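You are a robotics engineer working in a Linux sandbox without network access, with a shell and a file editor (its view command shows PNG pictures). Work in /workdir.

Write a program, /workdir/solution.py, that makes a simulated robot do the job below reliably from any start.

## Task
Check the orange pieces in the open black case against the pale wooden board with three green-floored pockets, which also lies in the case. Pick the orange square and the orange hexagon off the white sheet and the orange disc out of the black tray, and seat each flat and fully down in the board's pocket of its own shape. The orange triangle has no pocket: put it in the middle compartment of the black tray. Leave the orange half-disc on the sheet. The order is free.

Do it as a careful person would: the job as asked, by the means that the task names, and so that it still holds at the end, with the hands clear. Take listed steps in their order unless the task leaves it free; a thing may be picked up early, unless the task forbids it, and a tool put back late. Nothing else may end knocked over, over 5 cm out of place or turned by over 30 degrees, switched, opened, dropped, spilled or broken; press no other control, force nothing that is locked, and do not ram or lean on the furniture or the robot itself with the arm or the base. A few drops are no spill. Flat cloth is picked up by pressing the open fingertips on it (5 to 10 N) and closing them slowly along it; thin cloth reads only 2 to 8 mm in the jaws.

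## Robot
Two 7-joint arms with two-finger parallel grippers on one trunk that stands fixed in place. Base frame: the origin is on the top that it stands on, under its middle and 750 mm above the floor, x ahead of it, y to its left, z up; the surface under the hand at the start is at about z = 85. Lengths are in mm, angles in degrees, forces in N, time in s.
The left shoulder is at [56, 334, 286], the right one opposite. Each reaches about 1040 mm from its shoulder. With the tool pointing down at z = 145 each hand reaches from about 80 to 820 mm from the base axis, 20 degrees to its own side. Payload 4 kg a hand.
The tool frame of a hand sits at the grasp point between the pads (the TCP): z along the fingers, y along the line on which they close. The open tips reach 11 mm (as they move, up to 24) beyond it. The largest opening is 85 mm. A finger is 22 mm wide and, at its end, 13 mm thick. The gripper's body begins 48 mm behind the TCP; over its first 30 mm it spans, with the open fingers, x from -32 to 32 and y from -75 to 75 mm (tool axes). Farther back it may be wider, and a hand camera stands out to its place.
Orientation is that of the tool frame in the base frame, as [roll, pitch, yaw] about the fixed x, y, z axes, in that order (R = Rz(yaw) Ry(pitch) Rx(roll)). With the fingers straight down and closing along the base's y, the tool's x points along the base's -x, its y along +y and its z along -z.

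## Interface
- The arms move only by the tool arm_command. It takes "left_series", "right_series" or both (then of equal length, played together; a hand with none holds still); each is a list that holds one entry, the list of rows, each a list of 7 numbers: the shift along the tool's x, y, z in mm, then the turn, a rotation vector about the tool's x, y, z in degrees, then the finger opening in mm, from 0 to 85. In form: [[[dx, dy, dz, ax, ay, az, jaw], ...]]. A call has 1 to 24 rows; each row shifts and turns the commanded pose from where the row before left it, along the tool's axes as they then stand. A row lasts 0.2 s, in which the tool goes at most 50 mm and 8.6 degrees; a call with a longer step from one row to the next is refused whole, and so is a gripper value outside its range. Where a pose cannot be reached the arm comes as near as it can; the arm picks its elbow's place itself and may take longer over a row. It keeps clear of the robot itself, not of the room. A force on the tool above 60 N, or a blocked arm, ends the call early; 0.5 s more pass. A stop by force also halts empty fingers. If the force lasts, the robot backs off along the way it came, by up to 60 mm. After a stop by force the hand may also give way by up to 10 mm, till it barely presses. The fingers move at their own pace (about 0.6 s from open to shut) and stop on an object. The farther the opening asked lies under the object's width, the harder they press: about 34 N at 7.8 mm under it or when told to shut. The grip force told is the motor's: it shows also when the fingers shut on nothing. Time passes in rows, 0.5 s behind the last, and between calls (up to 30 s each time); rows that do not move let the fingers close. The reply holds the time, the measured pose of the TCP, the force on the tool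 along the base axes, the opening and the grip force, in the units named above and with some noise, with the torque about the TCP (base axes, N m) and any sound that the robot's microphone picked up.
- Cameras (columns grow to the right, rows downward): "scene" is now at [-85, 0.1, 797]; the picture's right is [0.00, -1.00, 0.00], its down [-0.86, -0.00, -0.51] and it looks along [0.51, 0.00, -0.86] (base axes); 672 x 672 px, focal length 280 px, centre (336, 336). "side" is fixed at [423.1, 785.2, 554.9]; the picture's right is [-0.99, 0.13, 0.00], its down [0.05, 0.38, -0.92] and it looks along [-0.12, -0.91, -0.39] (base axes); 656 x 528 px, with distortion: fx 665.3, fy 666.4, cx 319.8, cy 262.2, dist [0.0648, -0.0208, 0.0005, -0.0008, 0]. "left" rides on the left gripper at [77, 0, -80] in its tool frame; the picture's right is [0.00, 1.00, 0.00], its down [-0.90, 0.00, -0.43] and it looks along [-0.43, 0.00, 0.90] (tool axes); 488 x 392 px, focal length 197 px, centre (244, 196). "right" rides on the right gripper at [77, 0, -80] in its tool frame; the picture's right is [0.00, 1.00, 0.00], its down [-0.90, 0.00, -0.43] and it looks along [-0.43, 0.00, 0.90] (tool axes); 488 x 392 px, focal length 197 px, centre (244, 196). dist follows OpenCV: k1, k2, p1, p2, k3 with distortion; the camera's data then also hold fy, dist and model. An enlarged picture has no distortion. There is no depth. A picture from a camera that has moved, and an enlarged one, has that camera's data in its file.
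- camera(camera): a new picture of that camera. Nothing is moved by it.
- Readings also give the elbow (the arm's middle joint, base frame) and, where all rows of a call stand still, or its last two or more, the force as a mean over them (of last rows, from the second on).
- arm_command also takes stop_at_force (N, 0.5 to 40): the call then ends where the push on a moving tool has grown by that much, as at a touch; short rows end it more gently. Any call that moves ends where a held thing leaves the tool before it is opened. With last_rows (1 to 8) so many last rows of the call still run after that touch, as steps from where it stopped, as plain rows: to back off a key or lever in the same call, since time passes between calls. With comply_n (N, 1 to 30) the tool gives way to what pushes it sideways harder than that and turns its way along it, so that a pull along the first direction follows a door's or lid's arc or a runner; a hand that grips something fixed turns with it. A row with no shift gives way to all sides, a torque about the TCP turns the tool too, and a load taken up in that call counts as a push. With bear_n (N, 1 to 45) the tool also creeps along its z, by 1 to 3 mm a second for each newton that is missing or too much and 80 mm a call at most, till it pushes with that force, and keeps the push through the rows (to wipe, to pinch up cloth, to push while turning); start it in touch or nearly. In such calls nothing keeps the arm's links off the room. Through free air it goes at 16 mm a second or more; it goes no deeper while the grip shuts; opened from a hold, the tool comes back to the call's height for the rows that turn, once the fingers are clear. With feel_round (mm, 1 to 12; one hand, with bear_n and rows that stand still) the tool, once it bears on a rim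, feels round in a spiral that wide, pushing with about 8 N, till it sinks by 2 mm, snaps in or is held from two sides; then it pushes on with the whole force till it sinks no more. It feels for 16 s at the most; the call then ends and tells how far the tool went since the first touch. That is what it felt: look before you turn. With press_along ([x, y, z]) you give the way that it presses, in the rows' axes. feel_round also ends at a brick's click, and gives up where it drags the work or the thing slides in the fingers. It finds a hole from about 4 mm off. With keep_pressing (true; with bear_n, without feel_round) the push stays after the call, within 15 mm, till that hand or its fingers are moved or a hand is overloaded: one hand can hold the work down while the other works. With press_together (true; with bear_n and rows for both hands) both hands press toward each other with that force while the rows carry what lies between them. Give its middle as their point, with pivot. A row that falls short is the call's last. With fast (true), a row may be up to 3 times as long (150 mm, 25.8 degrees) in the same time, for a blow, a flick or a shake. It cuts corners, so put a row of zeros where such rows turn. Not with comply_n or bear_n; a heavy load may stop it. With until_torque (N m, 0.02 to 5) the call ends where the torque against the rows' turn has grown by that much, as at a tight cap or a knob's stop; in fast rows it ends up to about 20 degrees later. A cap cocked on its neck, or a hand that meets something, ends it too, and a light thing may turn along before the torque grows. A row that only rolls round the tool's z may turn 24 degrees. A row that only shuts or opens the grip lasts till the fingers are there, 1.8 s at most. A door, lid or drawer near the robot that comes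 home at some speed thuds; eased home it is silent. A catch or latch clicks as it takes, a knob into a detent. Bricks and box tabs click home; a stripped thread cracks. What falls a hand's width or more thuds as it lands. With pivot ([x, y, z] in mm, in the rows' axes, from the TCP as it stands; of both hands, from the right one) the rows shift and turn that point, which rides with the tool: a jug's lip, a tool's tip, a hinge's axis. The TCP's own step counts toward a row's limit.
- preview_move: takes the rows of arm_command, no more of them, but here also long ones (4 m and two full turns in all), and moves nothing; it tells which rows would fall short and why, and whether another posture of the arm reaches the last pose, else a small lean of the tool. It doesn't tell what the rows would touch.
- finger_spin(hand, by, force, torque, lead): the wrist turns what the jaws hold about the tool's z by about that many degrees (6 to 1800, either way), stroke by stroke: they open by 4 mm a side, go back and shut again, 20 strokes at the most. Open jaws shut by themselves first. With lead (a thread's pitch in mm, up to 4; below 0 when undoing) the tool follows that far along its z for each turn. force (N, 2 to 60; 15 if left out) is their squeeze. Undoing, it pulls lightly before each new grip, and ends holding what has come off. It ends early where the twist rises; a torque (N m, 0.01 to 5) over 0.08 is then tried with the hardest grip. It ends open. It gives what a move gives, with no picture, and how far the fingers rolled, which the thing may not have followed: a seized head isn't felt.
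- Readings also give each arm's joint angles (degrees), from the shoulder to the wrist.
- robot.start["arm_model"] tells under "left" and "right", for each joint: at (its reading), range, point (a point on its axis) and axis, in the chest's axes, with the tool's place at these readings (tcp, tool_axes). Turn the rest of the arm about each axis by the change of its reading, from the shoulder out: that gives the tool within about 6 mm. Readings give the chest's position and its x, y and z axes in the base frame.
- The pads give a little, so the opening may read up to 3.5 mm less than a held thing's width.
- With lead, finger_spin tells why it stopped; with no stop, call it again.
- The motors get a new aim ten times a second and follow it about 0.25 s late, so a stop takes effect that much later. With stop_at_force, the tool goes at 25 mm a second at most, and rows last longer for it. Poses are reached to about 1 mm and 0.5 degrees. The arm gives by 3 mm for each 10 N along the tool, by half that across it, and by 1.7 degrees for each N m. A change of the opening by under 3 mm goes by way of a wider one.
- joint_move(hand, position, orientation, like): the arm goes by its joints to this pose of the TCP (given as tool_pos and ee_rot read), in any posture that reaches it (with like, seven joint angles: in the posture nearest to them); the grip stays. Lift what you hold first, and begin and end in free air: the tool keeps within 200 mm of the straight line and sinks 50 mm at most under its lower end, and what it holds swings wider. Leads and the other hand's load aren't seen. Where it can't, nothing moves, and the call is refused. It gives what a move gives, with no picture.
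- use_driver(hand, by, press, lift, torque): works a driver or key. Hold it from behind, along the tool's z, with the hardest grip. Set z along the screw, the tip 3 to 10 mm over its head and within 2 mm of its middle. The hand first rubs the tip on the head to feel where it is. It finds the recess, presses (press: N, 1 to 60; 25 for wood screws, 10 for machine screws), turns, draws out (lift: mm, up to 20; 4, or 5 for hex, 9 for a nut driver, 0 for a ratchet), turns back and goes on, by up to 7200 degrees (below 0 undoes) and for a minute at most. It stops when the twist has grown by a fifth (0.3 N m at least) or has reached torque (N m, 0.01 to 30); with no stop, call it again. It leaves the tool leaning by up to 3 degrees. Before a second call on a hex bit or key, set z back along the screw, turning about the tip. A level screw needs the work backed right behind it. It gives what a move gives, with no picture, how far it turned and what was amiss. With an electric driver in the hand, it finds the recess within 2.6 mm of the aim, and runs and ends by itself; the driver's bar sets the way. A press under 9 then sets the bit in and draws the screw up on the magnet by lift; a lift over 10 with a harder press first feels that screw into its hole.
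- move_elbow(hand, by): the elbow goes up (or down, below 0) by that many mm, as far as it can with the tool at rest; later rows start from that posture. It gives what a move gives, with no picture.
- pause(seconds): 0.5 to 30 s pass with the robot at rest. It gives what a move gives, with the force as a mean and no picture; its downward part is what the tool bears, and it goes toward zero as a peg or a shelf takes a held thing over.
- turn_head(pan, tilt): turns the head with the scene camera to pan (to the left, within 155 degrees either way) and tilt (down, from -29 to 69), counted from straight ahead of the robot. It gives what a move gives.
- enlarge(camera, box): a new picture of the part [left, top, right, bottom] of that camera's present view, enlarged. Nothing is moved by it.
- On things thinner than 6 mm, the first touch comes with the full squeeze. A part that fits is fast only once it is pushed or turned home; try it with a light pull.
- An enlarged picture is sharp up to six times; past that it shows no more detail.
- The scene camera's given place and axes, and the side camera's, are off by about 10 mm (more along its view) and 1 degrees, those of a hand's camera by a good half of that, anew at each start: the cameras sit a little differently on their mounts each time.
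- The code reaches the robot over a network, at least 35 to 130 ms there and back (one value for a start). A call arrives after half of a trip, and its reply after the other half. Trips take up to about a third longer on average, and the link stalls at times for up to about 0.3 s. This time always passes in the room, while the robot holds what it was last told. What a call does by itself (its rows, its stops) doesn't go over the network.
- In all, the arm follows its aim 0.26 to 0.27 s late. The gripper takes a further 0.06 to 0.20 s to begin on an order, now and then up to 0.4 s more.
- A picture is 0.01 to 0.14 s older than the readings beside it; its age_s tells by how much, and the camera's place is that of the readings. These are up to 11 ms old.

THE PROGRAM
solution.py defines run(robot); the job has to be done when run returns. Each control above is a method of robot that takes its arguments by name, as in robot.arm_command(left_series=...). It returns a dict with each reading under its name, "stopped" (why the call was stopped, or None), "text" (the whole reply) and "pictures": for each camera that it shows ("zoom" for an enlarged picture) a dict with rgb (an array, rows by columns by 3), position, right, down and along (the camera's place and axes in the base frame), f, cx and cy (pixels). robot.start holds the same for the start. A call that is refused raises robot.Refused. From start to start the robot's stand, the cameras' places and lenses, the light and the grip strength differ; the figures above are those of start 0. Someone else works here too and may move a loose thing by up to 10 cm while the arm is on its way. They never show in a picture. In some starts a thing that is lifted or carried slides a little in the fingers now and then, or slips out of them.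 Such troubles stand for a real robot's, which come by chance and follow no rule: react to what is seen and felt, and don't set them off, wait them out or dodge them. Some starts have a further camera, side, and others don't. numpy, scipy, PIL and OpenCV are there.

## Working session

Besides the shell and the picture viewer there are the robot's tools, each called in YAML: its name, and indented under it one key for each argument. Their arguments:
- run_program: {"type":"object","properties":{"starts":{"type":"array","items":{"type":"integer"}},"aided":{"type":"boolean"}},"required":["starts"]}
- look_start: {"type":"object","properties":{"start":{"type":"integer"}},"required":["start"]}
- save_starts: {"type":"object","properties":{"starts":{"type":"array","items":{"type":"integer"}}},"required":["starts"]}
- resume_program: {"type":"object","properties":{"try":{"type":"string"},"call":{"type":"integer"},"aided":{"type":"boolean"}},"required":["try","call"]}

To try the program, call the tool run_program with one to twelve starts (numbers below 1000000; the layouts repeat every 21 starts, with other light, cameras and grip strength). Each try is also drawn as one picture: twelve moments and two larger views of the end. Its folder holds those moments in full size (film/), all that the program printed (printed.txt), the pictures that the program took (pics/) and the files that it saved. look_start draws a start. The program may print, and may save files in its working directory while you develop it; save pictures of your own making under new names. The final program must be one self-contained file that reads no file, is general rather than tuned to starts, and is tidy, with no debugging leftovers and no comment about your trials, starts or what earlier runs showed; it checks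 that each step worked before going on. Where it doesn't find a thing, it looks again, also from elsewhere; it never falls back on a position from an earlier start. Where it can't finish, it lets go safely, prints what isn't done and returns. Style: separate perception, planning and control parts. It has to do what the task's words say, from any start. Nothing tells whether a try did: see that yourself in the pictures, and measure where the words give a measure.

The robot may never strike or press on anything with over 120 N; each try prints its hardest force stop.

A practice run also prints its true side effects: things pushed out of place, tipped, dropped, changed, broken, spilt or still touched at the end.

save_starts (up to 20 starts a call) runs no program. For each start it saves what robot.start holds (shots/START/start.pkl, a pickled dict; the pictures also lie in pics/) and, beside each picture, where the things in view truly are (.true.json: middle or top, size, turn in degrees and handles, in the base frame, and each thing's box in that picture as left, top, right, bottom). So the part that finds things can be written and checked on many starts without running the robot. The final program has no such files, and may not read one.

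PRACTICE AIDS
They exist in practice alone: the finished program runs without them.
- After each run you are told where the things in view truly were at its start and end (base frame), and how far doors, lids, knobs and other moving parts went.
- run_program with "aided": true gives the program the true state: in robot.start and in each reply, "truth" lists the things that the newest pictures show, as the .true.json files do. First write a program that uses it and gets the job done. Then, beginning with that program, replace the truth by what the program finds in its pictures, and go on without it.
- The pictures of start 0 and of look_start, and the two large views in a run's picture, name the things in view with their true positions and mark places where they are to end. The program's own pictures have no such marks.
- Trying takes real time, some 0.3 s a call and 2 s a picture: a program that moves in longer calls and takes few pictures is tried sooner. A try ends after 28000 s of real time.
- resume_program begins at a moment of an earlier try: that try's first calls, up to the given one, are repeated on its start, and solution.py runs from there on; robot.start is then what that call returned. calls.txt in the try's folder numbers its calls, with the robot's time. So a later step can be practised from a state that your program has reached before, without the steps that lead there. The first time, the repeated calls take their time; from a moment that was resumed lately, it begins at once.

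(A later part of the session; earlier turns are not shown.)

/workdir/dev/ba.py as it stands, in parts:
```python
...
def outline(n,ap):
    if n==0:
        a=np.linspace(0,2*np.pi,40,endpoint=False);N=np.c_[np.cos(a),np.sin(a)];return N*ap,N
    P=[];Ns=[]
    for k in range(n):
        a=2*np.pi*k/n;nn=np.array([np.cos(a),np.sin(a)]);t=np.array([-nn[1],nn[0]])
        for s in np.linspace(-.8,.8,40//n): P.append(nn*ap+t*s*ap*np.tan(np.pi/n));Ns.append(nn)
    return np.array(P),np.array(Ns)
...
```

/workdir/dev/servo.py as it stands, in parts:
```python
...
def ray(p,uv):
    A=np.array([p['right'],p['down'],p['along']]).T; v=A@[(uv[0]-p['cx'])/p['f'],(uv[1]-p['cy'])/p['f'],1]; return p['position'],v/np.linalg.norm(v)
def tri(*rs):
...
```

View /workdir/m1.png

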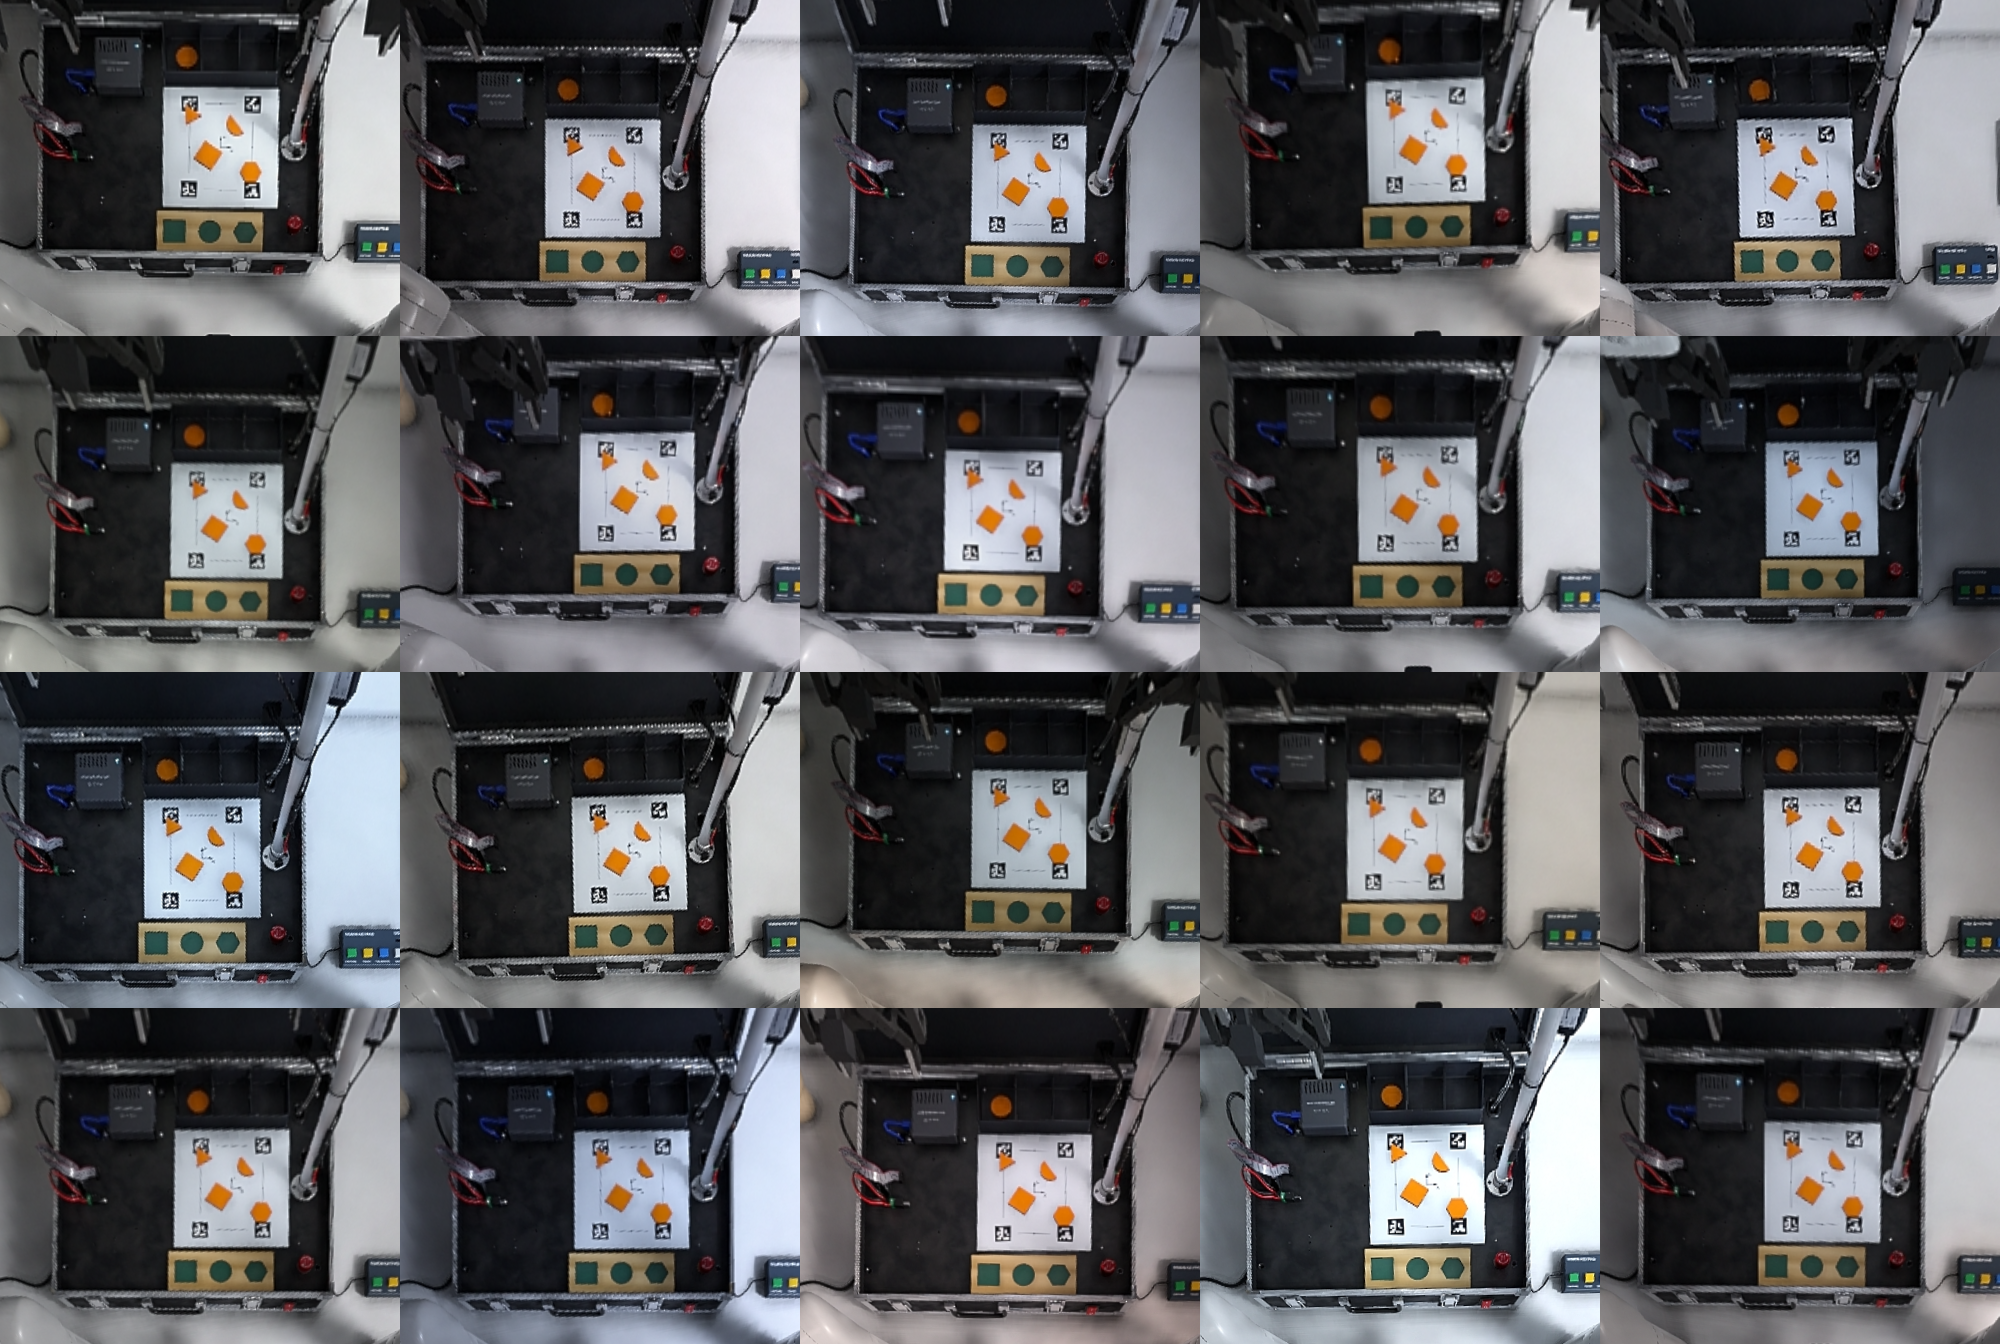

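```bash
mkdir -p /workdir/src && cd /workdir/src && cat > a_geometry.py <<'EOF'
"""Sort the orange pieces of a vision-trainer case with the left arm.

The square, the hexagon and the disc go into the pockets of the wooden board, the triangle goes
into the middle compartment of the tray, and the half-disc stays on the sheet.

The parts of the program: geometry, the equipment's dimensions, perception, planning, control,
and the job that ties them together. Lengths are in mm, angles in degrees, forces in N.
"""
import itertools
from dataclasses import dataclass, field, replace

import cv2
import numpy as np
from scipy.optimize import least_squares
from scipy.spatial.transform import Rotation

# ==================================================================================================
# Geometry
# ==================================================================================================

UP = np.array([0.0, 0.0, 1.0])


def rotation(vector):
    """The matrix of a rotation vector."""
    return cv2.Rodrigues(np.radians(np.array(vector, float)))[0]


def rotation_vector(matrix):
    return Rotation.from_matrix(matrix).as_rotvec(degrees=True)


def direction(angle):
    """The level unit vector at this angle from the x axis."""
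    return np.array([np.cos(np.radians(angle)), np.sin(np.radians(angle)), 0.0])


def wrap(angle, period=360.0):
    return (angle + period / 2) % period - period / 2


def level_distance(a, b):
    return float(np.hypot(a[0] - b[0], a[1] - b[1]))


class Pose:
    """A frame: its origin and its axes (as columns) in the parent frame."""

    def __init__(self, at, axes=np.eye(3)):
        self.at = np.array(at, float)
        self.axes = np.array(axes, float)

    @classmethod
    def level(cls, at, yaw=0.0):
        return cls(at, rotation(UP * yaw))

    @property
    def yaw(self):
        return float(np.degrees(np.arctan2(self.axes[1, 0], self.axes[0, 0])))

    @property
    def tilt(self):
        return float(np.degrees(np.arccos(np.clip(abs(self.axes[2, 2]), 0, 1))))

    def place(self, points):
        return np.asarray(points, float) @ self.axes.T + self.at

    def local(self, points):
        return (np.asarray(points, float) - self.at) @ self.axes

    def inverse(self):
        return Pose(-self.at @ self.axes, self.axes.T)

    def nudged(self, change):
        """Shifted by change[:3] and turned about its origin by change[3:6], in the parent's axes."""
        return Pose(self.at + change[:3], rotation(change[3:6]) @ self.axes)

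    def __matmul__(self, other):
        return Pose(self.place(other.at), self.axes @ other.axes)


class Outline:
    """A convex polygon, given by its corners in anticlockwise order."""

    def __init__(self, corners):
        self.corners = np.array(corners, float)
        self.sides = np.roll(self.corners, -1, axis=0) - self.corners
        self.lengths = np.linalg.norm(self.sides, axis=1)
        self.normals = self.sides[:, ::-1] * [1, -1] / self.lengths[:, None]
        self.offsets = (self.normals * self.corners).sum(axis=1)
        self.radius = float(np.linalg.norm(self.corners, axis=1).max())

    @classmethod
    def regular(cls, count, apothem):
        """A regular polygon with one side facing along x."""
        angles = (np.arange(count) + 0.5) * 2 * np.pi / count
        return cls(np.c_[np.cos(angles), np.sin(angles)] * apothem / np.cos(np.pi / count))

    @classmethod
    def box(cls, x0, x1, y0, y1):
        return cls([(x0, y0), (x1, y0), (x1, y1), (x0, y1)])

    @classmethod
    def rectangle(cls, length, width):
        return cls.box(-length / 2, length / 2, -width / 2, width / 2)

    @classmethod
    def half_round(cls, radius):
        angles = np.linspace(-np.pi / 2, np.pi / 2, 25)
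        return cls(np.c_[np.cos(angles) - 0.5, np.sin(angles)] * radius)

    def shifted(self, x, y):
        return Outline(self.corners + [x, y])

    def distance(self, points):
        """Signed distance of points from the outline, negative inside."""
        return (points[..., :2] @ self.normals.T - self.offsets).max(axis=-1)

    def extent(self, angle):
        """The least and the greatest coordinate along a direction."""
        along = self.corners @ direction(angle)[:2]
        return float(along.min()), float(along.max())

    def rim(self, spacing):
        """Points along the outline (z = 0) with their outward normals, clear of sharp corners."""
        points, normals = [], []
        for corner, side, length, normal in zip(self.corners, self.sides, self.lengths, self.normals):
            count = max(1, round((length - 6) / spacing))
            margin = 3 / length if count > 1 else 0.5
            for share in np.linspace(margin, 1 - margin, count):
                points.append([*(corner + share * side), 0])
                normals.append([*normal, 0])
        return np.array(points), np.array(normals)


@dataclass
class Prism:
    """A solid: an outline drawn out from z = low to z = high in its own frame."""
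    pose: Pose
    outline: Outline
    low: float
    high: float

    @classmethod
    def rod(cls, start, end, radius):
        span = np.subtract(end, start)
        length = np.linalg.norm(span)
        axes = Rotation.align_vectors([span / length], [UP])[0].as_matrix()
        return cls(Pose(start, axes), Outline.regular(12, radius), 0.0, length)

    def carried_by(self, frame):
        return replace(self, pose=frame @ self.pose)

    def distance(self, points):
        local = self.pose.local(points)
        across = self.outline.distance(local)
        along = np.maximum(self.low - local[..., 2], local[..., 2] - self.high)
        outside = np.hypot(np.maximum(across, 0), np.maximum(along, 0))
        return outside + np.minimum(np.maximum(across, along), 0)


# ==================================================================================================
# The equipment: shapes and sizes. Where each thing lies comes from the pictures.
# ==================================================================================================

@dataclass(frozen=True)
class Kind:
    """A kind of piece. It looks the same after a turn by `period` (0: after any turn)."""
    name: str
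    outline: Outline = field(compare=False)
    period: float
    pocket: Outline = field(default=None, compare=False)
    pocket_y: float = 0.0


SQUARE = Kind("square", Outline.regular(4, 20.5), 90, Outline.regular(4, 22.45), 70)
DISC = Kind("disc", Outline.regular(48, 20.5), 0, Outline.regular(48, 22.4), 0)
HEXAGON = Kind("hexagon", Outline.regular(6, 19.0), 60, Outline.regular(6, 20.8), -70)
TRIANGLE = Kind("triangle", Outline.regular(3, 10.7), 120)
HALF_DISC = Kind("half-disc", Outline.half_round(21.5), 360)
KINDS = (SQUARE, HEXAGON, DISC, TRIANGLE, HALF_DISC)
TO_MOVE = (SQUARE, HEXAGON, DISC, TRIANGLE)
THICKNESS = 5.0

# The frame of a piece, the board, the sheet or the tray lies in the middle of its top.
DECK_Z = 85.0
SHEET, SHEET_HEIGHT = Outline.rectangle(235, 230), 3.0
BOARD, BOARD_HEIGHT, POCKET_DEPTH = Outline.rectangle(80, 210), 9.7, 3.7
POCKETS = {kind: kind.pocket.shifted(0, kind.pocket_y) for kind in KINDS if kind.pocket}
TRAY, TRAY_HEIGHT, TRAY_DEPTH = Outline.rectangle(96, 224), 32.0, 29.0
COMPARTMENTS = [Outline.rectangle(88, 68).shifted(0, y) for y in (-72, 0, 72)]
TRAY_WALLS = ([Outline.box(x - 2, x + 2, -112, 112) for x in (-46, 46)]
              + [Outline.box(-48, 48, y - 2, y + 2) for y in (-108, -36, 36, 108)])


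def _upright(outline, low, high):
    return Prism(Pose((0, 0, 0)), outline, low, high)


def _column(x, y, radius, low, high):
    return _upright(Outline.regular(16, radius).shifted(x, y), low, high)


# The fixed parts of the case, in the frame of the sheet.
CASE_INSIDE = Outline.box(-214, 221, -190, 360)
_CABLE = [(60, -25, 429), (60, -31, 404), (50, -47, 346), (44, -57, 322), (36, -80, 292),
          (28, -112, 263), (5, -140, 230)]
TALL_PARTS = [
    _column(0, 0, 46, 393, 410),                                      # ring light
    _column(0, 0, 16, 385, 393),                                      # lens
    _upright(Outline.box(-30, 60, -28, 28), 410, 500),                # camera
    _upright(Outline.box(-15, 15, -150, 0), 394, 480),                # its brackets
    _column(0, -150, 25, -3, 480),                                    # post, with foot and clamp
    _column(22, -173, 25, 250, 330),                                  # dimmer
    *(Prism.rod(a, b, 4) for a, b in zip(_CABLE, _CABLE[1:])),        # the camera's cable
    Prism(Pose((230, 0, 19), rotation((0, 14, 0))), Outline.box(8, 80, -195, 365), -20, 450),  # lid
    *(Prism(Pose((230, 0, 19), rotation((0, 14, 0))), Outline.box(0, 80, *span), low, 450)
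      for span, low in (((-195, -170), -20), ((340, 365), -20), ((-195, 365), 425))),  # its rim
]
LOW_PARTS = [
    _upright(Outline.box(-235, -214, -205, 375), -90, 20),            # walls
    _upright(Outline.box(221, 250, -205, 375), -90, 31),
    _upright(Outline.box(-235, 250, -205, -188), -90, 20),
    _upright(Outline.box(-235, 250, 358, 375), -90, 20),
    _upright(Outline.box(90, 192, 143, 295), -3, 36),                 # controller and its plug
    _upright(Outline.box(-50, 60, 250, 400), -3, 45),                 # leads
    _column(-161, -146, 20, -3, 30),                                  # stop button
    _upright(Outline.box(10, 221, -190, -128), -3, 45),               # cables of the post
]
EOF
cat > b_perception.py <<'EOF'


# ==================================================================================================
# Perception
# ==================================================================================================

def _hue_and_saturation(rgb):
    hsv = cv2.cvtColor(cv2.GaussianBlur(rgb, (0, 0), 0.8), cv2.COLOR_RGB2HSV)
    return hsv[..., 0], hsv[..., 1], hsv[..., 2]


def is_orange(rgb):
    hue, saturation, value = _hue_and_saturation(rgb)
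    return (hue > 15) & (hue < 50) & (saturation > 0.66) & (value > 45)


def is_wood(rgb):
    hue, saturation, value = _hue_and_saturation(rgb)
    return (hue > 20) & (hue < 62) & (saturation > 0.17) & (saturation < 0.66) & (value > 55)


def is_white(rgb):
    _, _, value = _hue_and_saturation(rgb)
    return (value > 0.55 * np.percentile(value, 95)) & ~is_wood(rgb)


def thin_lines(rgb):
    """How clearly each pixel of a top view lies on a thin line lighter than what is beside it."""
    grey = np.log(cv2.GaussianBlur(rgb.mean(axis=2), (0, 0), 1.0) + 8)
    return np.tanh(cv2.morphologyEx(grey, cv2.MORPH_TOPHAT, np.ones((11, 11))) / 0.2)


class Picture:
    """A picture with its camera. `mount` corrects the camera's place, axes and focal length."""

    def __init__(self, shot, mount=np.zeros(7)):
        self.shot = shot
        self.rgb = shot["rgb"].astype(np.float32)
        given = Pose(shot["position"], np.array([shot["right"], shot["down"], shot["along"]]).T)
        self.camera = given @ Pose(mount[:3], rotation(mount[3:6]))
        self.focal = shot["f"] * (1 + mount[6] / 100)
        self.centre = np.array([shot["cx"], shot["cy"]]) - 0.5
        self.size = np.array(self.rgb.shape[1::-1])

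    def pixels(self, points):
        local = self.camera.local(points)
        return self.centre + self.focal * local[..., :2] / np.maximum(local[..., 2:], 1e-3)

    def shows(self, points):
        pixels = self.pixels(points)
        return ((pixels >= 0) & (pixels <= self.size - 1)).all(axis=-1)

    def colours(self, points):
        """The colours at a 2-D array of points."""
        pixels = np.clip(self.pixels(points), -9, 9999).astype(np.float32)
        return cv2.remap(self.rgb, pixels, None, cv2.INTER_LINEAR)

    def top_view(self, centre, reach, step):
        return TopView(self, centre, reach, step)


class TopView:
    """A picture redrawn as seen from straight above, true to scale at the height of `centre`."""

    def __init__(self, picture, centre, reach, step):
        ticks = np.arange(-round(reach / step), round(reach / step) + 1) * step
        self.step = step
        self.points = np.stack([*np.meshgrid(ticks, ticks), np.zeros((len(ticks),) * 2)], -1) + centre
        self.rgb = picture.colours(self.points)
        self.seen = picture.shows(self.points)

    def match(self, evidence, distance, radius, bands, yaws):
        """The level pose at which a shape fits `evidence` (0 to 1 for each pixel) best, and a score.

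        `distance` gives the signed distance from the shape's edge. The evidence should be high
        in a band inside the edge and low in a band outside it; a perfect fit scores 1.
        """
        half = int((radius + bands[1]) / self.step) + 1
        signed = np.pad(((2.0 * evidence - 1) * self.seen).astype(np.float32), half)
        ticks = np.arange(-half, half + 1) * self.step
        grid = np.stack(np.meshgrid(ticks, ticks), -1)
        best = (-np.inf, None)
        for yaw in yaws:
            depth = distance(grid @ rotation(UP * yaw)[:2, :2])
            inner, outer = (depth <= 0) & (depth > -bands[0]), (depth > 0) & (depth < bands[1])
            stencil = (inner / inner.sum() - outer / outer.sum()).astype(np.float32) / 2
            _, score, _, (column, row) = cv2.minMaxLoc(cv2.matchTemplate(signed, stencil, cv2.TM_CCORR))
            if score > best[0]:
                best = (score, Pose.level(self.points[row, column], yaw))
        return best[1], best[0]


@dataclass
class Face:
    """A flat face with known edges: how to tell it in a picture and how far it may be tilted."""
    points: np.ndarray
    normals: np.ndarray
    distance: callable
    colour: callable
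    channel: tuple
    tilt: float


def _board_distance(points):
    pockets = np.min([pocket.distance(points) for pocket in POCKETS.values()], axis=0)
    return np.maximum(BOARD.distance(points), -pockets)


def _tray_distance(points):
    return np.min([wall.distance(points) for wall in TRAY_WALLS], axis=0)


def _board_face():
    points, normals = zip(*(pocket.rim(4) for pocket in POCKETS.values()))
    return Face(np.vstack(points), -np.vstack(normals), _board_distance, is_wood, (1, 0, 0), 0.05)


BOARD_FACE = _board_face()
SHEET_FACE = Face(*SHEET.rim(8), SHEET.distance, is_white, (0, 0, 1), 0.01)
PIECE_FACES = {kind: Face(*kind.outline.rim(2), kind.outline.distance, is_orange, (1, 0, -1), 8.0)
               for kind in KINDS}


def find_edges(picture, face, pose, reach):
    """Pixels at which the face ends, sought within `reach` of where `pose` puts its edges."""
    steps = np.linspace(-reach - 1, reach + 0.5, 49)
    tracks = pose.place(face.points[:, None] + face.normals[:, None] * steps[:, None])
    colours = picture.colours(tracks)
    profile = cv2.blur(colours @ np.float32(face.channel), (3, 1))
    level = profile[:, :4].mean(axis=1)
    fallen = profile < 0.8 * level[:, None]
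    first = fallen.argmax(axis=1)
    usable = (picture.shows(tracks).all(axis=1) & fallen.any(axis=1) & (first > 2)
              & face.colour(colours[:, :4].mean(axis=1)[:, None].repeat(2, axis=1))[:, 0])
    # The edge is the centre of the fall that begins there; a fall takes a few pixels.
    pixel = np.linalg.norm(picture.camera.at - pose.at) / picture.focal
    near = np.abs(steps[1:] - steps[first][:, None]) < max(2.5 * pixel, 0.5, 2.1 * (steps[1] - steps[0]))
    fall = np.maximum(-np.diff(profile, axis=1), 0) ** 2 * near
    usable &= fall.sum(axis=1) > 0
    middles = (tracks[usable, 1:] + tracks[usable, :-1]) / 2
    weights = fall[usable] / fall[usable].sum(axis=1, keepdims=True)
    return picture.pixels((middles * weights[..., None]).sum(axis=1))


def edge_errors(camera, rays, face, pose):
    """How far from the face's edge each ray (in the camera's axes) meets the face's plane."""
    origin, rays = pose.local(camera.at), rays @ camera.axes.T @ pose.axes
    return face.distance(origin - rays * origin[2] / rays[:, 2:])


def _rays(picture, pixels, zoom=1.0):
    return np.c_[(pixels - picture.centre) / (picture.focal * zoom), np.ones(len(pixels))]


def fit_face(pictures, face, pose, reaches=(4, 2, 1), height_spread=4.0, tilt=None, tolerance=0.45):
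    """Refine a face's pose on its edges. Gives the pose and the share of the edge that agrees."""
    spread = np.array([30, 30, height_spread, *[tilt or face.tilt] * 2, 30])
    change, support = np.zeros(6), 0.0
    for reach in reaches:
        rays = [_rays(p, find_edges(p, face, pose.nudged(change), reach)) for p in pictures]
        if sum(map(len, rays)) < 12:
            return pose, 0.0

        def errors(trial):
            return np.concatenate([edge_errors(p.camera, r, face, pose.nudged(trial))
                                   for p, r in zip(pictures, rays)])

        change = least_squares(lambda trial: np.r_[errors(trial), 0.2 * trial / spread], change,
                               loss="cauchy", f_scale=0.2 * reach, max_nfev=25).x
        support = np.sum(np.abs(errors(change)) < tolerance) / (len(face.points) * len(pictures))
    return pose.nudged(change), float(support)


def find_sheet(picture, near, reach):
    """The white sheet, whose frame is also that of the case."""
    view = picture.top_view([*near[:2], DECK_Z + SHEET_HEIGHT], reach + SHEET.radius, 3.0)
    pose, score = view.match(is_white(view.rgb), SHEET.distance, SHEET.radius, (20, 12),
                             np.arange(-44, 45, 2))
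    return pose if score > 0.5 else None


def find_board(picture, near, reach):
    """The board's rough pose, from its colour and its pockets."""
    view = picture.top_view([*near[:2], DECK_Z + BOARD_HEIGHT], reach + BOARD.radius, 2.0)
    wood = is_wood(view.rgb)
    pose, score = view.match(wood, BOARD.distance, BOARD.radius, (14, 8), np.arange(-90, 90, 3))
    if score < 0.35:
        return None
    view = picture.top_view(pose.at, BOARD.radius + 10, 1.0)
    yaws = pose.yaw + np.add.outer([0, 180], np.arange(-3, 4)).ravel()
    return view.match(is_wood(view.rgb), _board_distance, BOARD.radius, (5, 5), yaws)[0]


def find_tray(pictures, near, reach):
    """The tray, from the light lines of its rim."""
    views = [picture.top_view(near, reach + TRAY.radius, 1.0) for picture in pictures]
    seen = np.sum([view.seen for view in views], axis=0)
    lines = np.sum([thin_lines(view.rgb) * view.seen for view in views], axis=0) / np.maximum(seen, 1)
    views[0].seen = seen > 0
    pose, _ = views[0].match(lines, _tray_distance, TRAY.radius, (3, 4), np.arange(-40, 41, 1.5))
    return views[0].match(lines, _tray_distance, TRAY.radius, (3, 4), pose.yaw + np.arange(-4, 5) / 4)


def find_pieces(picture, near, reach, kinds=KINDS):
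    """The orange pieces around `near` whose edges fit their kind, as {kind: (pose, support)}."""
    view = picture.top_view(near, reach, 1.0)
    _, _, stats, middles = cv2.connectedComponentsWithStats(is_orange(view.rgb).astype(np.uint8))
    found = {}
    for (_, _, width, height, area), (column, row) in zip(stats[1:], middles[1:]):
        if not 200 < area < 6000:
            continue
        patch = picture.top_view(view.points[round(row), round(column)], max(width, height) / 2 + 12, 0.7)
        orange = is_orange(patch.rgb)
        for kind in kinds:
            pose, score = patch.match(orange, kind.outline.distance, kind.outline.radius, (6, 3),
                                      np.arange(0, kind.period or 1, 5))
            if score > 0.5:
                pose, support = fit_face([picture], PIECE_FACES[kind], pose, tilt=2.0)
                if support > found.get(kind, (None, 0.55))[1]:
                    found[kind] = (pose, support)
    return {kind: (pose, support) for kind, (pose, support) in found.items()
            if not any(level_distance(pose.at, other.at) < 12 and rival > support
                       for other, rival in found.values())}


def calibrate(shots, board):
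    """Adjust the hand camera's mount and the board's pose until all pictures agree on the pockets.

    Gives the mount, the board's pose and each picture's share of agreeing edges.
    """
    given = [Picture(shot) for shot in shots]
    spread = np.array([8, 8, 8, 1.5, 1.5, 1.5, 1, 50, 50, 4, 0.05, 0.05, 20])
    rough = [find_board(picture, board.at, 50) for picture in given]
    fits = [fit_face([picture], BOARD_FACE, pose or board, (5, 3, 1.5), 10.0, 1.5)
            for picture, pose in zip(given, rough)]
    rays = [find_edges(picture, BOARD_FACE, pose, 1.5) for picture, (pose, _) in zip(given, fits)]

    def errors(trial):
        mount, pose = Pose(trial[:3], rotation(trial[3:6])), board.nudged(trial[7:])
        return [edge_errors(p.camera @ mount, _rays(p, pixels, 1 + trial[6] / 100), BOARD_FACE, pose)
                for p, pixels in zip(given, rays)]

    def centre_errors(trial):
        mount, pose = Pose(trial[:3], rotation(trial[3:6])), board.nudged(trial[7:])
        marks = BOARD.rim(100)[0]
        return np.concatenate([((p.camera @ mount).local(pose.place(marks))
                                - p.camera.local(seen.place(marks))).ravel()
                               for p, (seen, support) in zip(given, fits) if support > 0.3])

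    if sum(support > 0.3 for _, support in fits) < 3:
        return np.zeros(7), board, [0.0] * len(shots)
    values = least_squares(lambda trial: np.r_[centre_errors(trial), trial / spread], np.zeros(13),
                           loss="soft_l1").x
    for scale in (1.0, 0.2):
        values = least_squares(lambda trial: np.r_[np.concatenate(errors(trial)), 0.2 * trial / spread],
                               values, loss="cauchy", f_scale=scale, x_scale=spread, max_nfev=40).x
    supports = [np.sum(np.abs(e) < 0.45) / len(BOARD_FACE.points) for e in errors(values)]
    return values[:7], board.nudged(values[7:]), supports
EOF
cd /workdir && cat > dev/t1.py <<'EOF'
import pickle,json,time
exec(open('/workdir/src/a_geometry.py').read()+open('/workdir/src/b_perception.py').read())
np.set_printoptions(precision=2,suppress=True,linewidth=200)
for i in range(20):
    s=pickle.load(open(f'shots/{i}/start.pkl','rb')); t=json.load(open(f'shots/{i}/pics/000_scene.true.json'))['things']
    S=np.array([x for x in t if x['name']=='square piece'][0]['centre'])-[-19,25,3]
    p=Picture(s['pictures']['scene']); t0=time.time()
    b=find_board(p,(450,0),400); sh=find_sheet(p,b.at,250)
    print(i,b.at-S-[-171,20,0],b.yaw,sh.at-S,sh.yaw,round(time.time()-t0,1))
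for r,idx in [('003_start0',[1,7,15,19,21]),('003_start0',range(1,22,2)),('005_start1',[0,1,2])]:
    o=pickle.load(open('runs/'+r+'/out.pkl','rb')); t0=time.time()
    b=find_board(Picture(o['start']['pictures']['scene']),(450,0),400)
    m,b,sup=calibrate([o['pics'][i] for i in idx],b); print(m,b.at,b.yaw,np.array(sup),time.time()-t0)
    for i,q in enumerate(o['pics']):
        t0=time.time();f=find_pieces(Picture(q,m),(450,50,93),300)
        print(i,[(k.name,p.at.round(1).tolist(),round(p.yaw%(k.period or 1),1),round(p.tilt,1),round(s,2)) for k,(p,s) in f.items()],round(time.time()-t0,1))
EOF
python3 dev/t1.py
```

```text
0 [ 7.  10.   6.7] -1.0 [7. 9. 0.] 0.0 3.9
1 [-3.  -6.   6.7] 0.0 [-3. -7.  0.] 0.0 3.7
2 [-12.   -5.    6.7] -1.0 [-15.  -9.   0.] -2.0 3.5
3 [15.  -3.   6.7] 2.0 [21. -4.  0.] 0.0 3.9
4 [-2.   5.   6.7] 1.0 [-5. 10.  0.] 0.0 3.1
5 [-9.  -3.   6.7] -1.0 [-18.  -4.   0.] -2.0 2.1
6 [ -7.  -24.    6.7] 0.0 [-10. -25.   0.] 0.0 2.8
7 [ 2.  -3.   6.7] -1.0 [ 2. -4.  0.] 0.0 3.5
8 [18.  13.   6.7] 0.0 [21. 12.  0.] 0.0 3.3
9 [-16.    4.    6.7] 1.0 [-22.   6.   0.] 2.0 3.5
10 [-21.   -5.    6.7] 0.0 [-21.  -3.   0.] 0.0 3.3
11 [ -7.  -12.    6.7] 1.0 [-10. -10.   0.] 2.0 2.6
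12 [-10.   -7.    6.7] -1.0 [-13.  -8.   0.] 0.0 3.1
13 [17.  -9.   6.7] 0.0 [ 17. -10.   0.] 0.0 3.5
14 [1.  5.  6.7] 1.0 [1. 7. 0.] 0.0 3.4
15 [ -6.  -11.    6.7] 0.0 [ -9. -15.   0.] 0.0 3.5
16 [-10.  -13.    6.7] 0.0 [-10. -14.   0.] 0.0 3.6
17 [-13.  -17.    6.7] 0.0 [-16. -18.   0.] 0.0 3.4
18 [-1.  -5.   6.7] 0.0 [-1. -3.  0.] 0.0 3.3
19 [4.  6.  6.7] 0.0 [4. 5. 0.] 0.0 3.5
[-0.34  2.25  5.61 -0.29  0.3  -0.33 -0.68] [279.47  19.38  95.51] -0.03301403045635226 [1.   0.86 0.92 0.91 1.  ] 8.768293619155884
0 [('hexagon', [400.5, -61.2, 92.7], 0.8, 1.3, 0.94), ('square', [437.1, 21.5, 87.0], 56.8, 1.6, 0.65), ('triangle', [511.3, 58.5, 92.7], 90.6, 1.9, 0.81), ('half-disc', [409.9, 39.5, 113.9], 348.8, 31.8, 0.76)] 1.7
1 [] 0.6
2 [('triangle', [510.9, 58.7, 93.1], 89.8, 2.6, 0.9), ('half-disc', [650.2, 69.8, 88.3], 1.7, 0.7, 1.0), ('square', [433.1, 24.1, 92.1], 57.4, 0.6, 1.0)] 2.2
3 [] 0.9
4 [('hexagon', [403.2, -62.3, 90.5], 0.5, 0.9, 0.65), ('triangle', [493.5, 56.1, 101.1], 90.3, 1.8, 0.9), ('half-disc', [366.8, -40.5, 122.8], 62.7, 8.9, 0.93), ('square', [429.3, 23.8, 94.5], 57.6, 1.0, 1.0)] 1.6
5 [('hexagon', [400.9, -61.4, 92.8], 59.7, 0.8, 0.62), ('half-disc', [366.6, -40.5, 123.0], 62.6, 9.8, 0.76)] 0.9
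6 [('hexagon', [402.9, -63.3, 90.7], 0.7, 1.2, 1.0), ('triangle', [388.8, 25.8, 148.0], 69.7, 15.4, 0.62), ('half-disc', [485.0, -24.1, 94.2], 129.5, 2.0, 0.93), ('square', [435.6, 22.7, 90.2], 57.8, 0.9, 0.9)] 1.6
7 [('hexagon', [402.4, -62.4, 92.0], 59.5, 0.5, 0.98), ('disc', [412.1, -72.0, 84.0], 0.0, 0.3, 0.69), ('square', [431.5, 24.4, 93.7], 57.5, 0.5, 0.89), ('half-disc', [379.4, 49.8, 131.0], 121.0, 30.4, 0.74)] 1.3
8 [('triangle', [387.0, 48.2, 159.2], 88.3, 17.6, 0.56), ('half-disc', [476.6, -17.2, 99.8], 144.1, 9.6, 0.79), ('square', [434.1, 23.1, 91.2], 57.1, 0.4, 1.0)] 0.9
9 [] 0.1
10 [('square', [467.6, 4.5, 71.2], 57.5, 4.2, 0.79), ('hexagon', [401.3, -62.7, 91.2], 1.7, 1.9, 1.0), ('disc', [408.1, -69.7, 86.5], 0.6, 2.4, 1.0), ('half-disc', [492.8, -28.5, 90.1], 130.4, 2.2, 0.9), ('triangle', [416.1, 14.3, 125.4], 72.3, 10.0, 0.62)] 1.3
11 [('hexagon', [401.0, -61.5, 92.7], 59.2, 1.1, 1.0), ('half-disc', [462.4, -13.1, 103.8], 129.6, 3.5, 0.79)] 1.5
12 [('triangle', [433.9, -59.6, 67.7], 2.6, 6.4, 0.56), ('half-disc', [370.5, 31.6, 147.8], 316.6, 34.2, 0.71), ('square', [430.9, 24.2, 94.0], 57.1, 0.4, 1.0)] 1.6
13 [] 0.1
14 [('hexagon', [399.9, -60.7, 93.5], 60.0, 0.6, 1.0), ('square', [430.9, 23.7, 93.3], 57.8, 1.9, 0.78), ('half-disc', [379.2, 1.2, 134.1], 247.5, 34.6, 0.81), ('triangle', [485.1, 47.5, 106.8], 92.8, 3.1, 0.88)] 1.3
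15 [('square', [427.2, 21.5, 96.4], 58.6, 3.0, 0.75), ('half-disc', [372.5, -1.6, 139.3], 250.9, 35.2, 0.74)] 0.9
16 [('hexagon', [400.4, -60.9, 93.4], 59.9, 0.7, 1.0), ('square', [429.5, 22.2, 95.4], 57.6, 1.8, 1.0), ('half-disc', [361.3, -14.9, 167.8], 69.9, 41.9, 0.6)] 1.8
17 [] 0.1
18 [('hexagon', [402.3, -61.1, 89.4], 0.2, 2.3, 1.0), ('square', [429.3, 23.5, 95.1], 57.8, 1.8, 1.0), ('half-disc', [370.0, 2.0, 165.4], 254.5, 32.9, 0.67)] 2.6
19 [] 0.6
20 [('hexagon', [400.3, -61.5, 91.6], 0.9, 2.8, 1.0), ('square', [432.7, 24.0, 90.8], 56.7, 1.4, 1.0), ('triangle', [507.0, 58.3, 96.0], 90.0, 3.5, 0.96)] 2.1
21 [] 0.7
22 [('square', [434.5, 23.0, 90.0], 57.0, 1.9, 1.0), ('triangle', [503.3, 60.1, 99.0], 90.2, 3.1, 1.0), ('hexagon', [613.6, 70.0, 102.8], 35.5, 5.8, 0.65)] 2.2
23 [('square', [432.5, 23.8, 92.8], 57.0, 0.6, 1.0), ('triangle', [495.6, 61.3, 104.7], 90.2, 2.1, 0.96)] 1.4
24 [('hexagon', [400.5, -61.8, 92.3], 59.8, 0.3, 1.0), ('triangle', [506.2, 60.4, 96.1], 90.6, 1.4, 0.94)] 2.7
25 [('hexagon', [390.4, -45.5, 106.6], 3.5, 4.5, 0.56)] 1.0
[-0.01  2.16  5.54 -0.26  0.21 -0.3  -0.15] [279.63  19.41  94.69] -0.09734450426540568 [1.   1.   1.   0.87 0.9  0.94 1.   0.92 0.92 0.97 1.  ] 14.873177289962769
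0 [('hexagon', [400.5, -61.0, 92.0], 0.8, 1.3, 0.92), ('square', [437.4, 21.5, 85.8], 56.8, 1.6, 0.65), ('triangle', [511.8, 58.3, 91.2], 90.5, 1.6, 0.81)] 2.1
1 [] 0.5
2 [('triangle', [510.7, 58.5, 92.1], 89.8, 2.4, 0.9), ('half-disc', [648.5, 69.6, 87.4], 3.9, 0.7, 0.98), ('square', [433.4, 24.0, 90.9], 57.3, 0.5, 1.0)] 2.0
3 [] 0.7
4 [('hexagon', [402.9, -62.1, 89.9], 0.6, 0.8, 0.65), ('triangle', [494.1, 56.0, 99.7], 90.2, 1.8, 0.9), ('half-disc', [367.1, -40.5, 121.9], 62.6, 8.9, 0.93), ('square', [429.6, 23.8, 93.4], 57.6, 1.0, 1.0)] 1.7
5 [('hexagon', [400.9, -61.4, 92.0], 59.6, 1.0, 0.62), ('half-disc', [367.5, -40.8, 121.4], 62.5, 9.5, 0.79)] 1.0
6 [('hexagon', [402.5, -63.2, 89.8], 0.9, 1.5, 1.0), ('triangle', [389.2, 25.7, 147.1], 71.9, 15.6, 0.65), ('half-disc', [485.1, -24.5, 92.9], 129.9, 2.0, 0.93), ('square', [435.8, 22.4, 89.0], 57.8, 0.9, 0.9)] 1.3
7 [('hexagon', [402.6, -62.7, 90.8], 59.5, 0.6, 0.98), ('square', [431.7, 24.1, 92.6], 57.4, 0.6, 0.89), ('half-disc', [379.4, 49.8, 130.3], 121.0, 30.7, 0.74)] 1.3
8 [('half-disc', [474.0, -15.9, 100.4], 145.9, 10.4, 0.79), ('square', [434.1, 22.8, 90.2], 57.0, 0.3, 1.0)] 0.9
9 [] 0.1
10 [('hexagon', [401.7, -63.2, 90.1], 1.7, 1.9, 1.0), ('disc', [408.6, -70.4, 85.3], 0.7, 2.4, 1.0), ('half-disc', [492.2, -28.8, 89.1], 130.4, 2.1, 0.9), ('triangle', [414.6, 14.8, 125.2], 72.0, 10.3, 0.62), ('square', [467.4, 4.2, 70.3], 57.3, 4.0, 0.82)] 1.3
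11 [('hexagon', [401.5, -62.2, 91.5], 59.1, 1.2, 1.0), ('half-disc', [465.0, -15.0, 101.6], 130.4, 3.5, 0.79)] 1.4
12 [('triangle', [432.8, -59.0, 67.8], 2.5, 5.6, 0.56), ('half-disc', [481.1, -23.7, 96.7], 125.8, 0.8, 0.64), ('square', [431.0, 24.1, 92.8], 57.1, 0.3, 1.0)] 1.7
13 [] 0.1
14 [('hexagon', [399.8, -60.6, 93.0], 59.9, 0.5, 1.0), ('square', [431.1, 23.8, 92.3], 57.7, 1.8, 0.78), ('half-disc', [380.7, 2.1, 132.4], 247.6, 33.4, 0.81), ('triangle', [485.3, 47.6, 105.8], 92.7, 3.1, 0.88)] 1.5
15 [('square', [427.4, 21.6, 95.5], 58.5, 2.9, 0.75), ('half-disc', [376.6, 0.1, 135.4], 246.9, 37.5, 0.69)] 0.9
16 [('hexagon', [400.1, -60.9, 93.1], 59.8, 0.6, 1.0), ('square', [429.3, 22.2, 94.9], 57.5, 1.7, 1.0), ('half-disc', [386.3, -3.7, 140.1], 63.6, 37.5, 0.71)] 1.2
17 [] 0.1
18 [('hexagon', [402.2, -61.3, 88.8], 0.1, 2.4, 1.0), ('square', [429.2, 23.3, 94.5], 57.7, 1.7, 1.0), ('half-disc', [353.4, -1.0, 186.3], 65.3, 42.7, 0.6)] 1.1
19 [] 0.3
20 [('hexagon', [400.2, -61.7, 90.8], 0.8, 2.9, 1.0), ('square', [432.7, 23.8, 89.9], 56.7, 1.5, 1.0), ('half-disc', [491.9, 56.5, 113.0], 272.7, 18.2, 0.76), ('triangle', [507.0, 58.1, 95.4], 90.0, 3.6, 0.96)] 1.3
21 [] 0.4
22 [('square', [434.3, 23.2, 89.5], 57.0, 1.8, 1.0), ('triangle', [503.1, 60.2, 98.3], 90.2, 3.0, 1.0), ('hexagon', [612.6, 70.1, 102.3], 35.1, 5.9, 0.65)] 1.4
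23 [('square', [432.3, 24.0, 92.3], 57.0, 0.6, 1.0), ('triangle', [495.5, 61.4, 104.0], 90.1, 2.0, 0.96)] 0.9
24 [('hexagon', [400.4, -61.5, 91.7], 59.8, 0.3, 1.0), ('half-disc', [643.0, 64.3, 89.2], 355.7, 3.1, 0.86), ('triangle', [506.5, 60.3, 94.8], 90.4, 1.4, 0.94)] 2.0
25 [('hexagon', [392.0, -48.0, 103.8], 2.8, 4.0, 0.58)] 0.7
[ 4.94 -2.06  6.75  0.07  0.29  0.01 -0.98] [229.13  68.96  97.53] 0.2965884543191245 [1.   1.   0.94] 5.427081346511841
0 [] 0.5
1 [] 0.4
2 [] 0.1
3 [('disc', [572.5, 116.5, 95.4], 0.7, 0.4, 0.85)] 0.5
4 [('triangle', [459.7, 106.4, 92.7], 89.6, 2.7, 1.0), ('disc', [572.0, 115.6, 94.2], 0.1, 0.7, 1.0), ('half-disc', [585.8, 111.2, 87.4], 0.7, 1.0, 0.57)] 1.2
5 [('triangle', [459.0, 106.1, 90.7], 88.8, 4.5, 1.0), ('half-disc', [435.6, 12.8, 79.1], 126.2, 2.0, 1.0), ('square', [378.9, 69.4, 89.7], 57.3, 1.5, 1.0), ('disc', [571.6, 115.6, 93.0], 0.1, 1.3, 1.0)] 2.1
```

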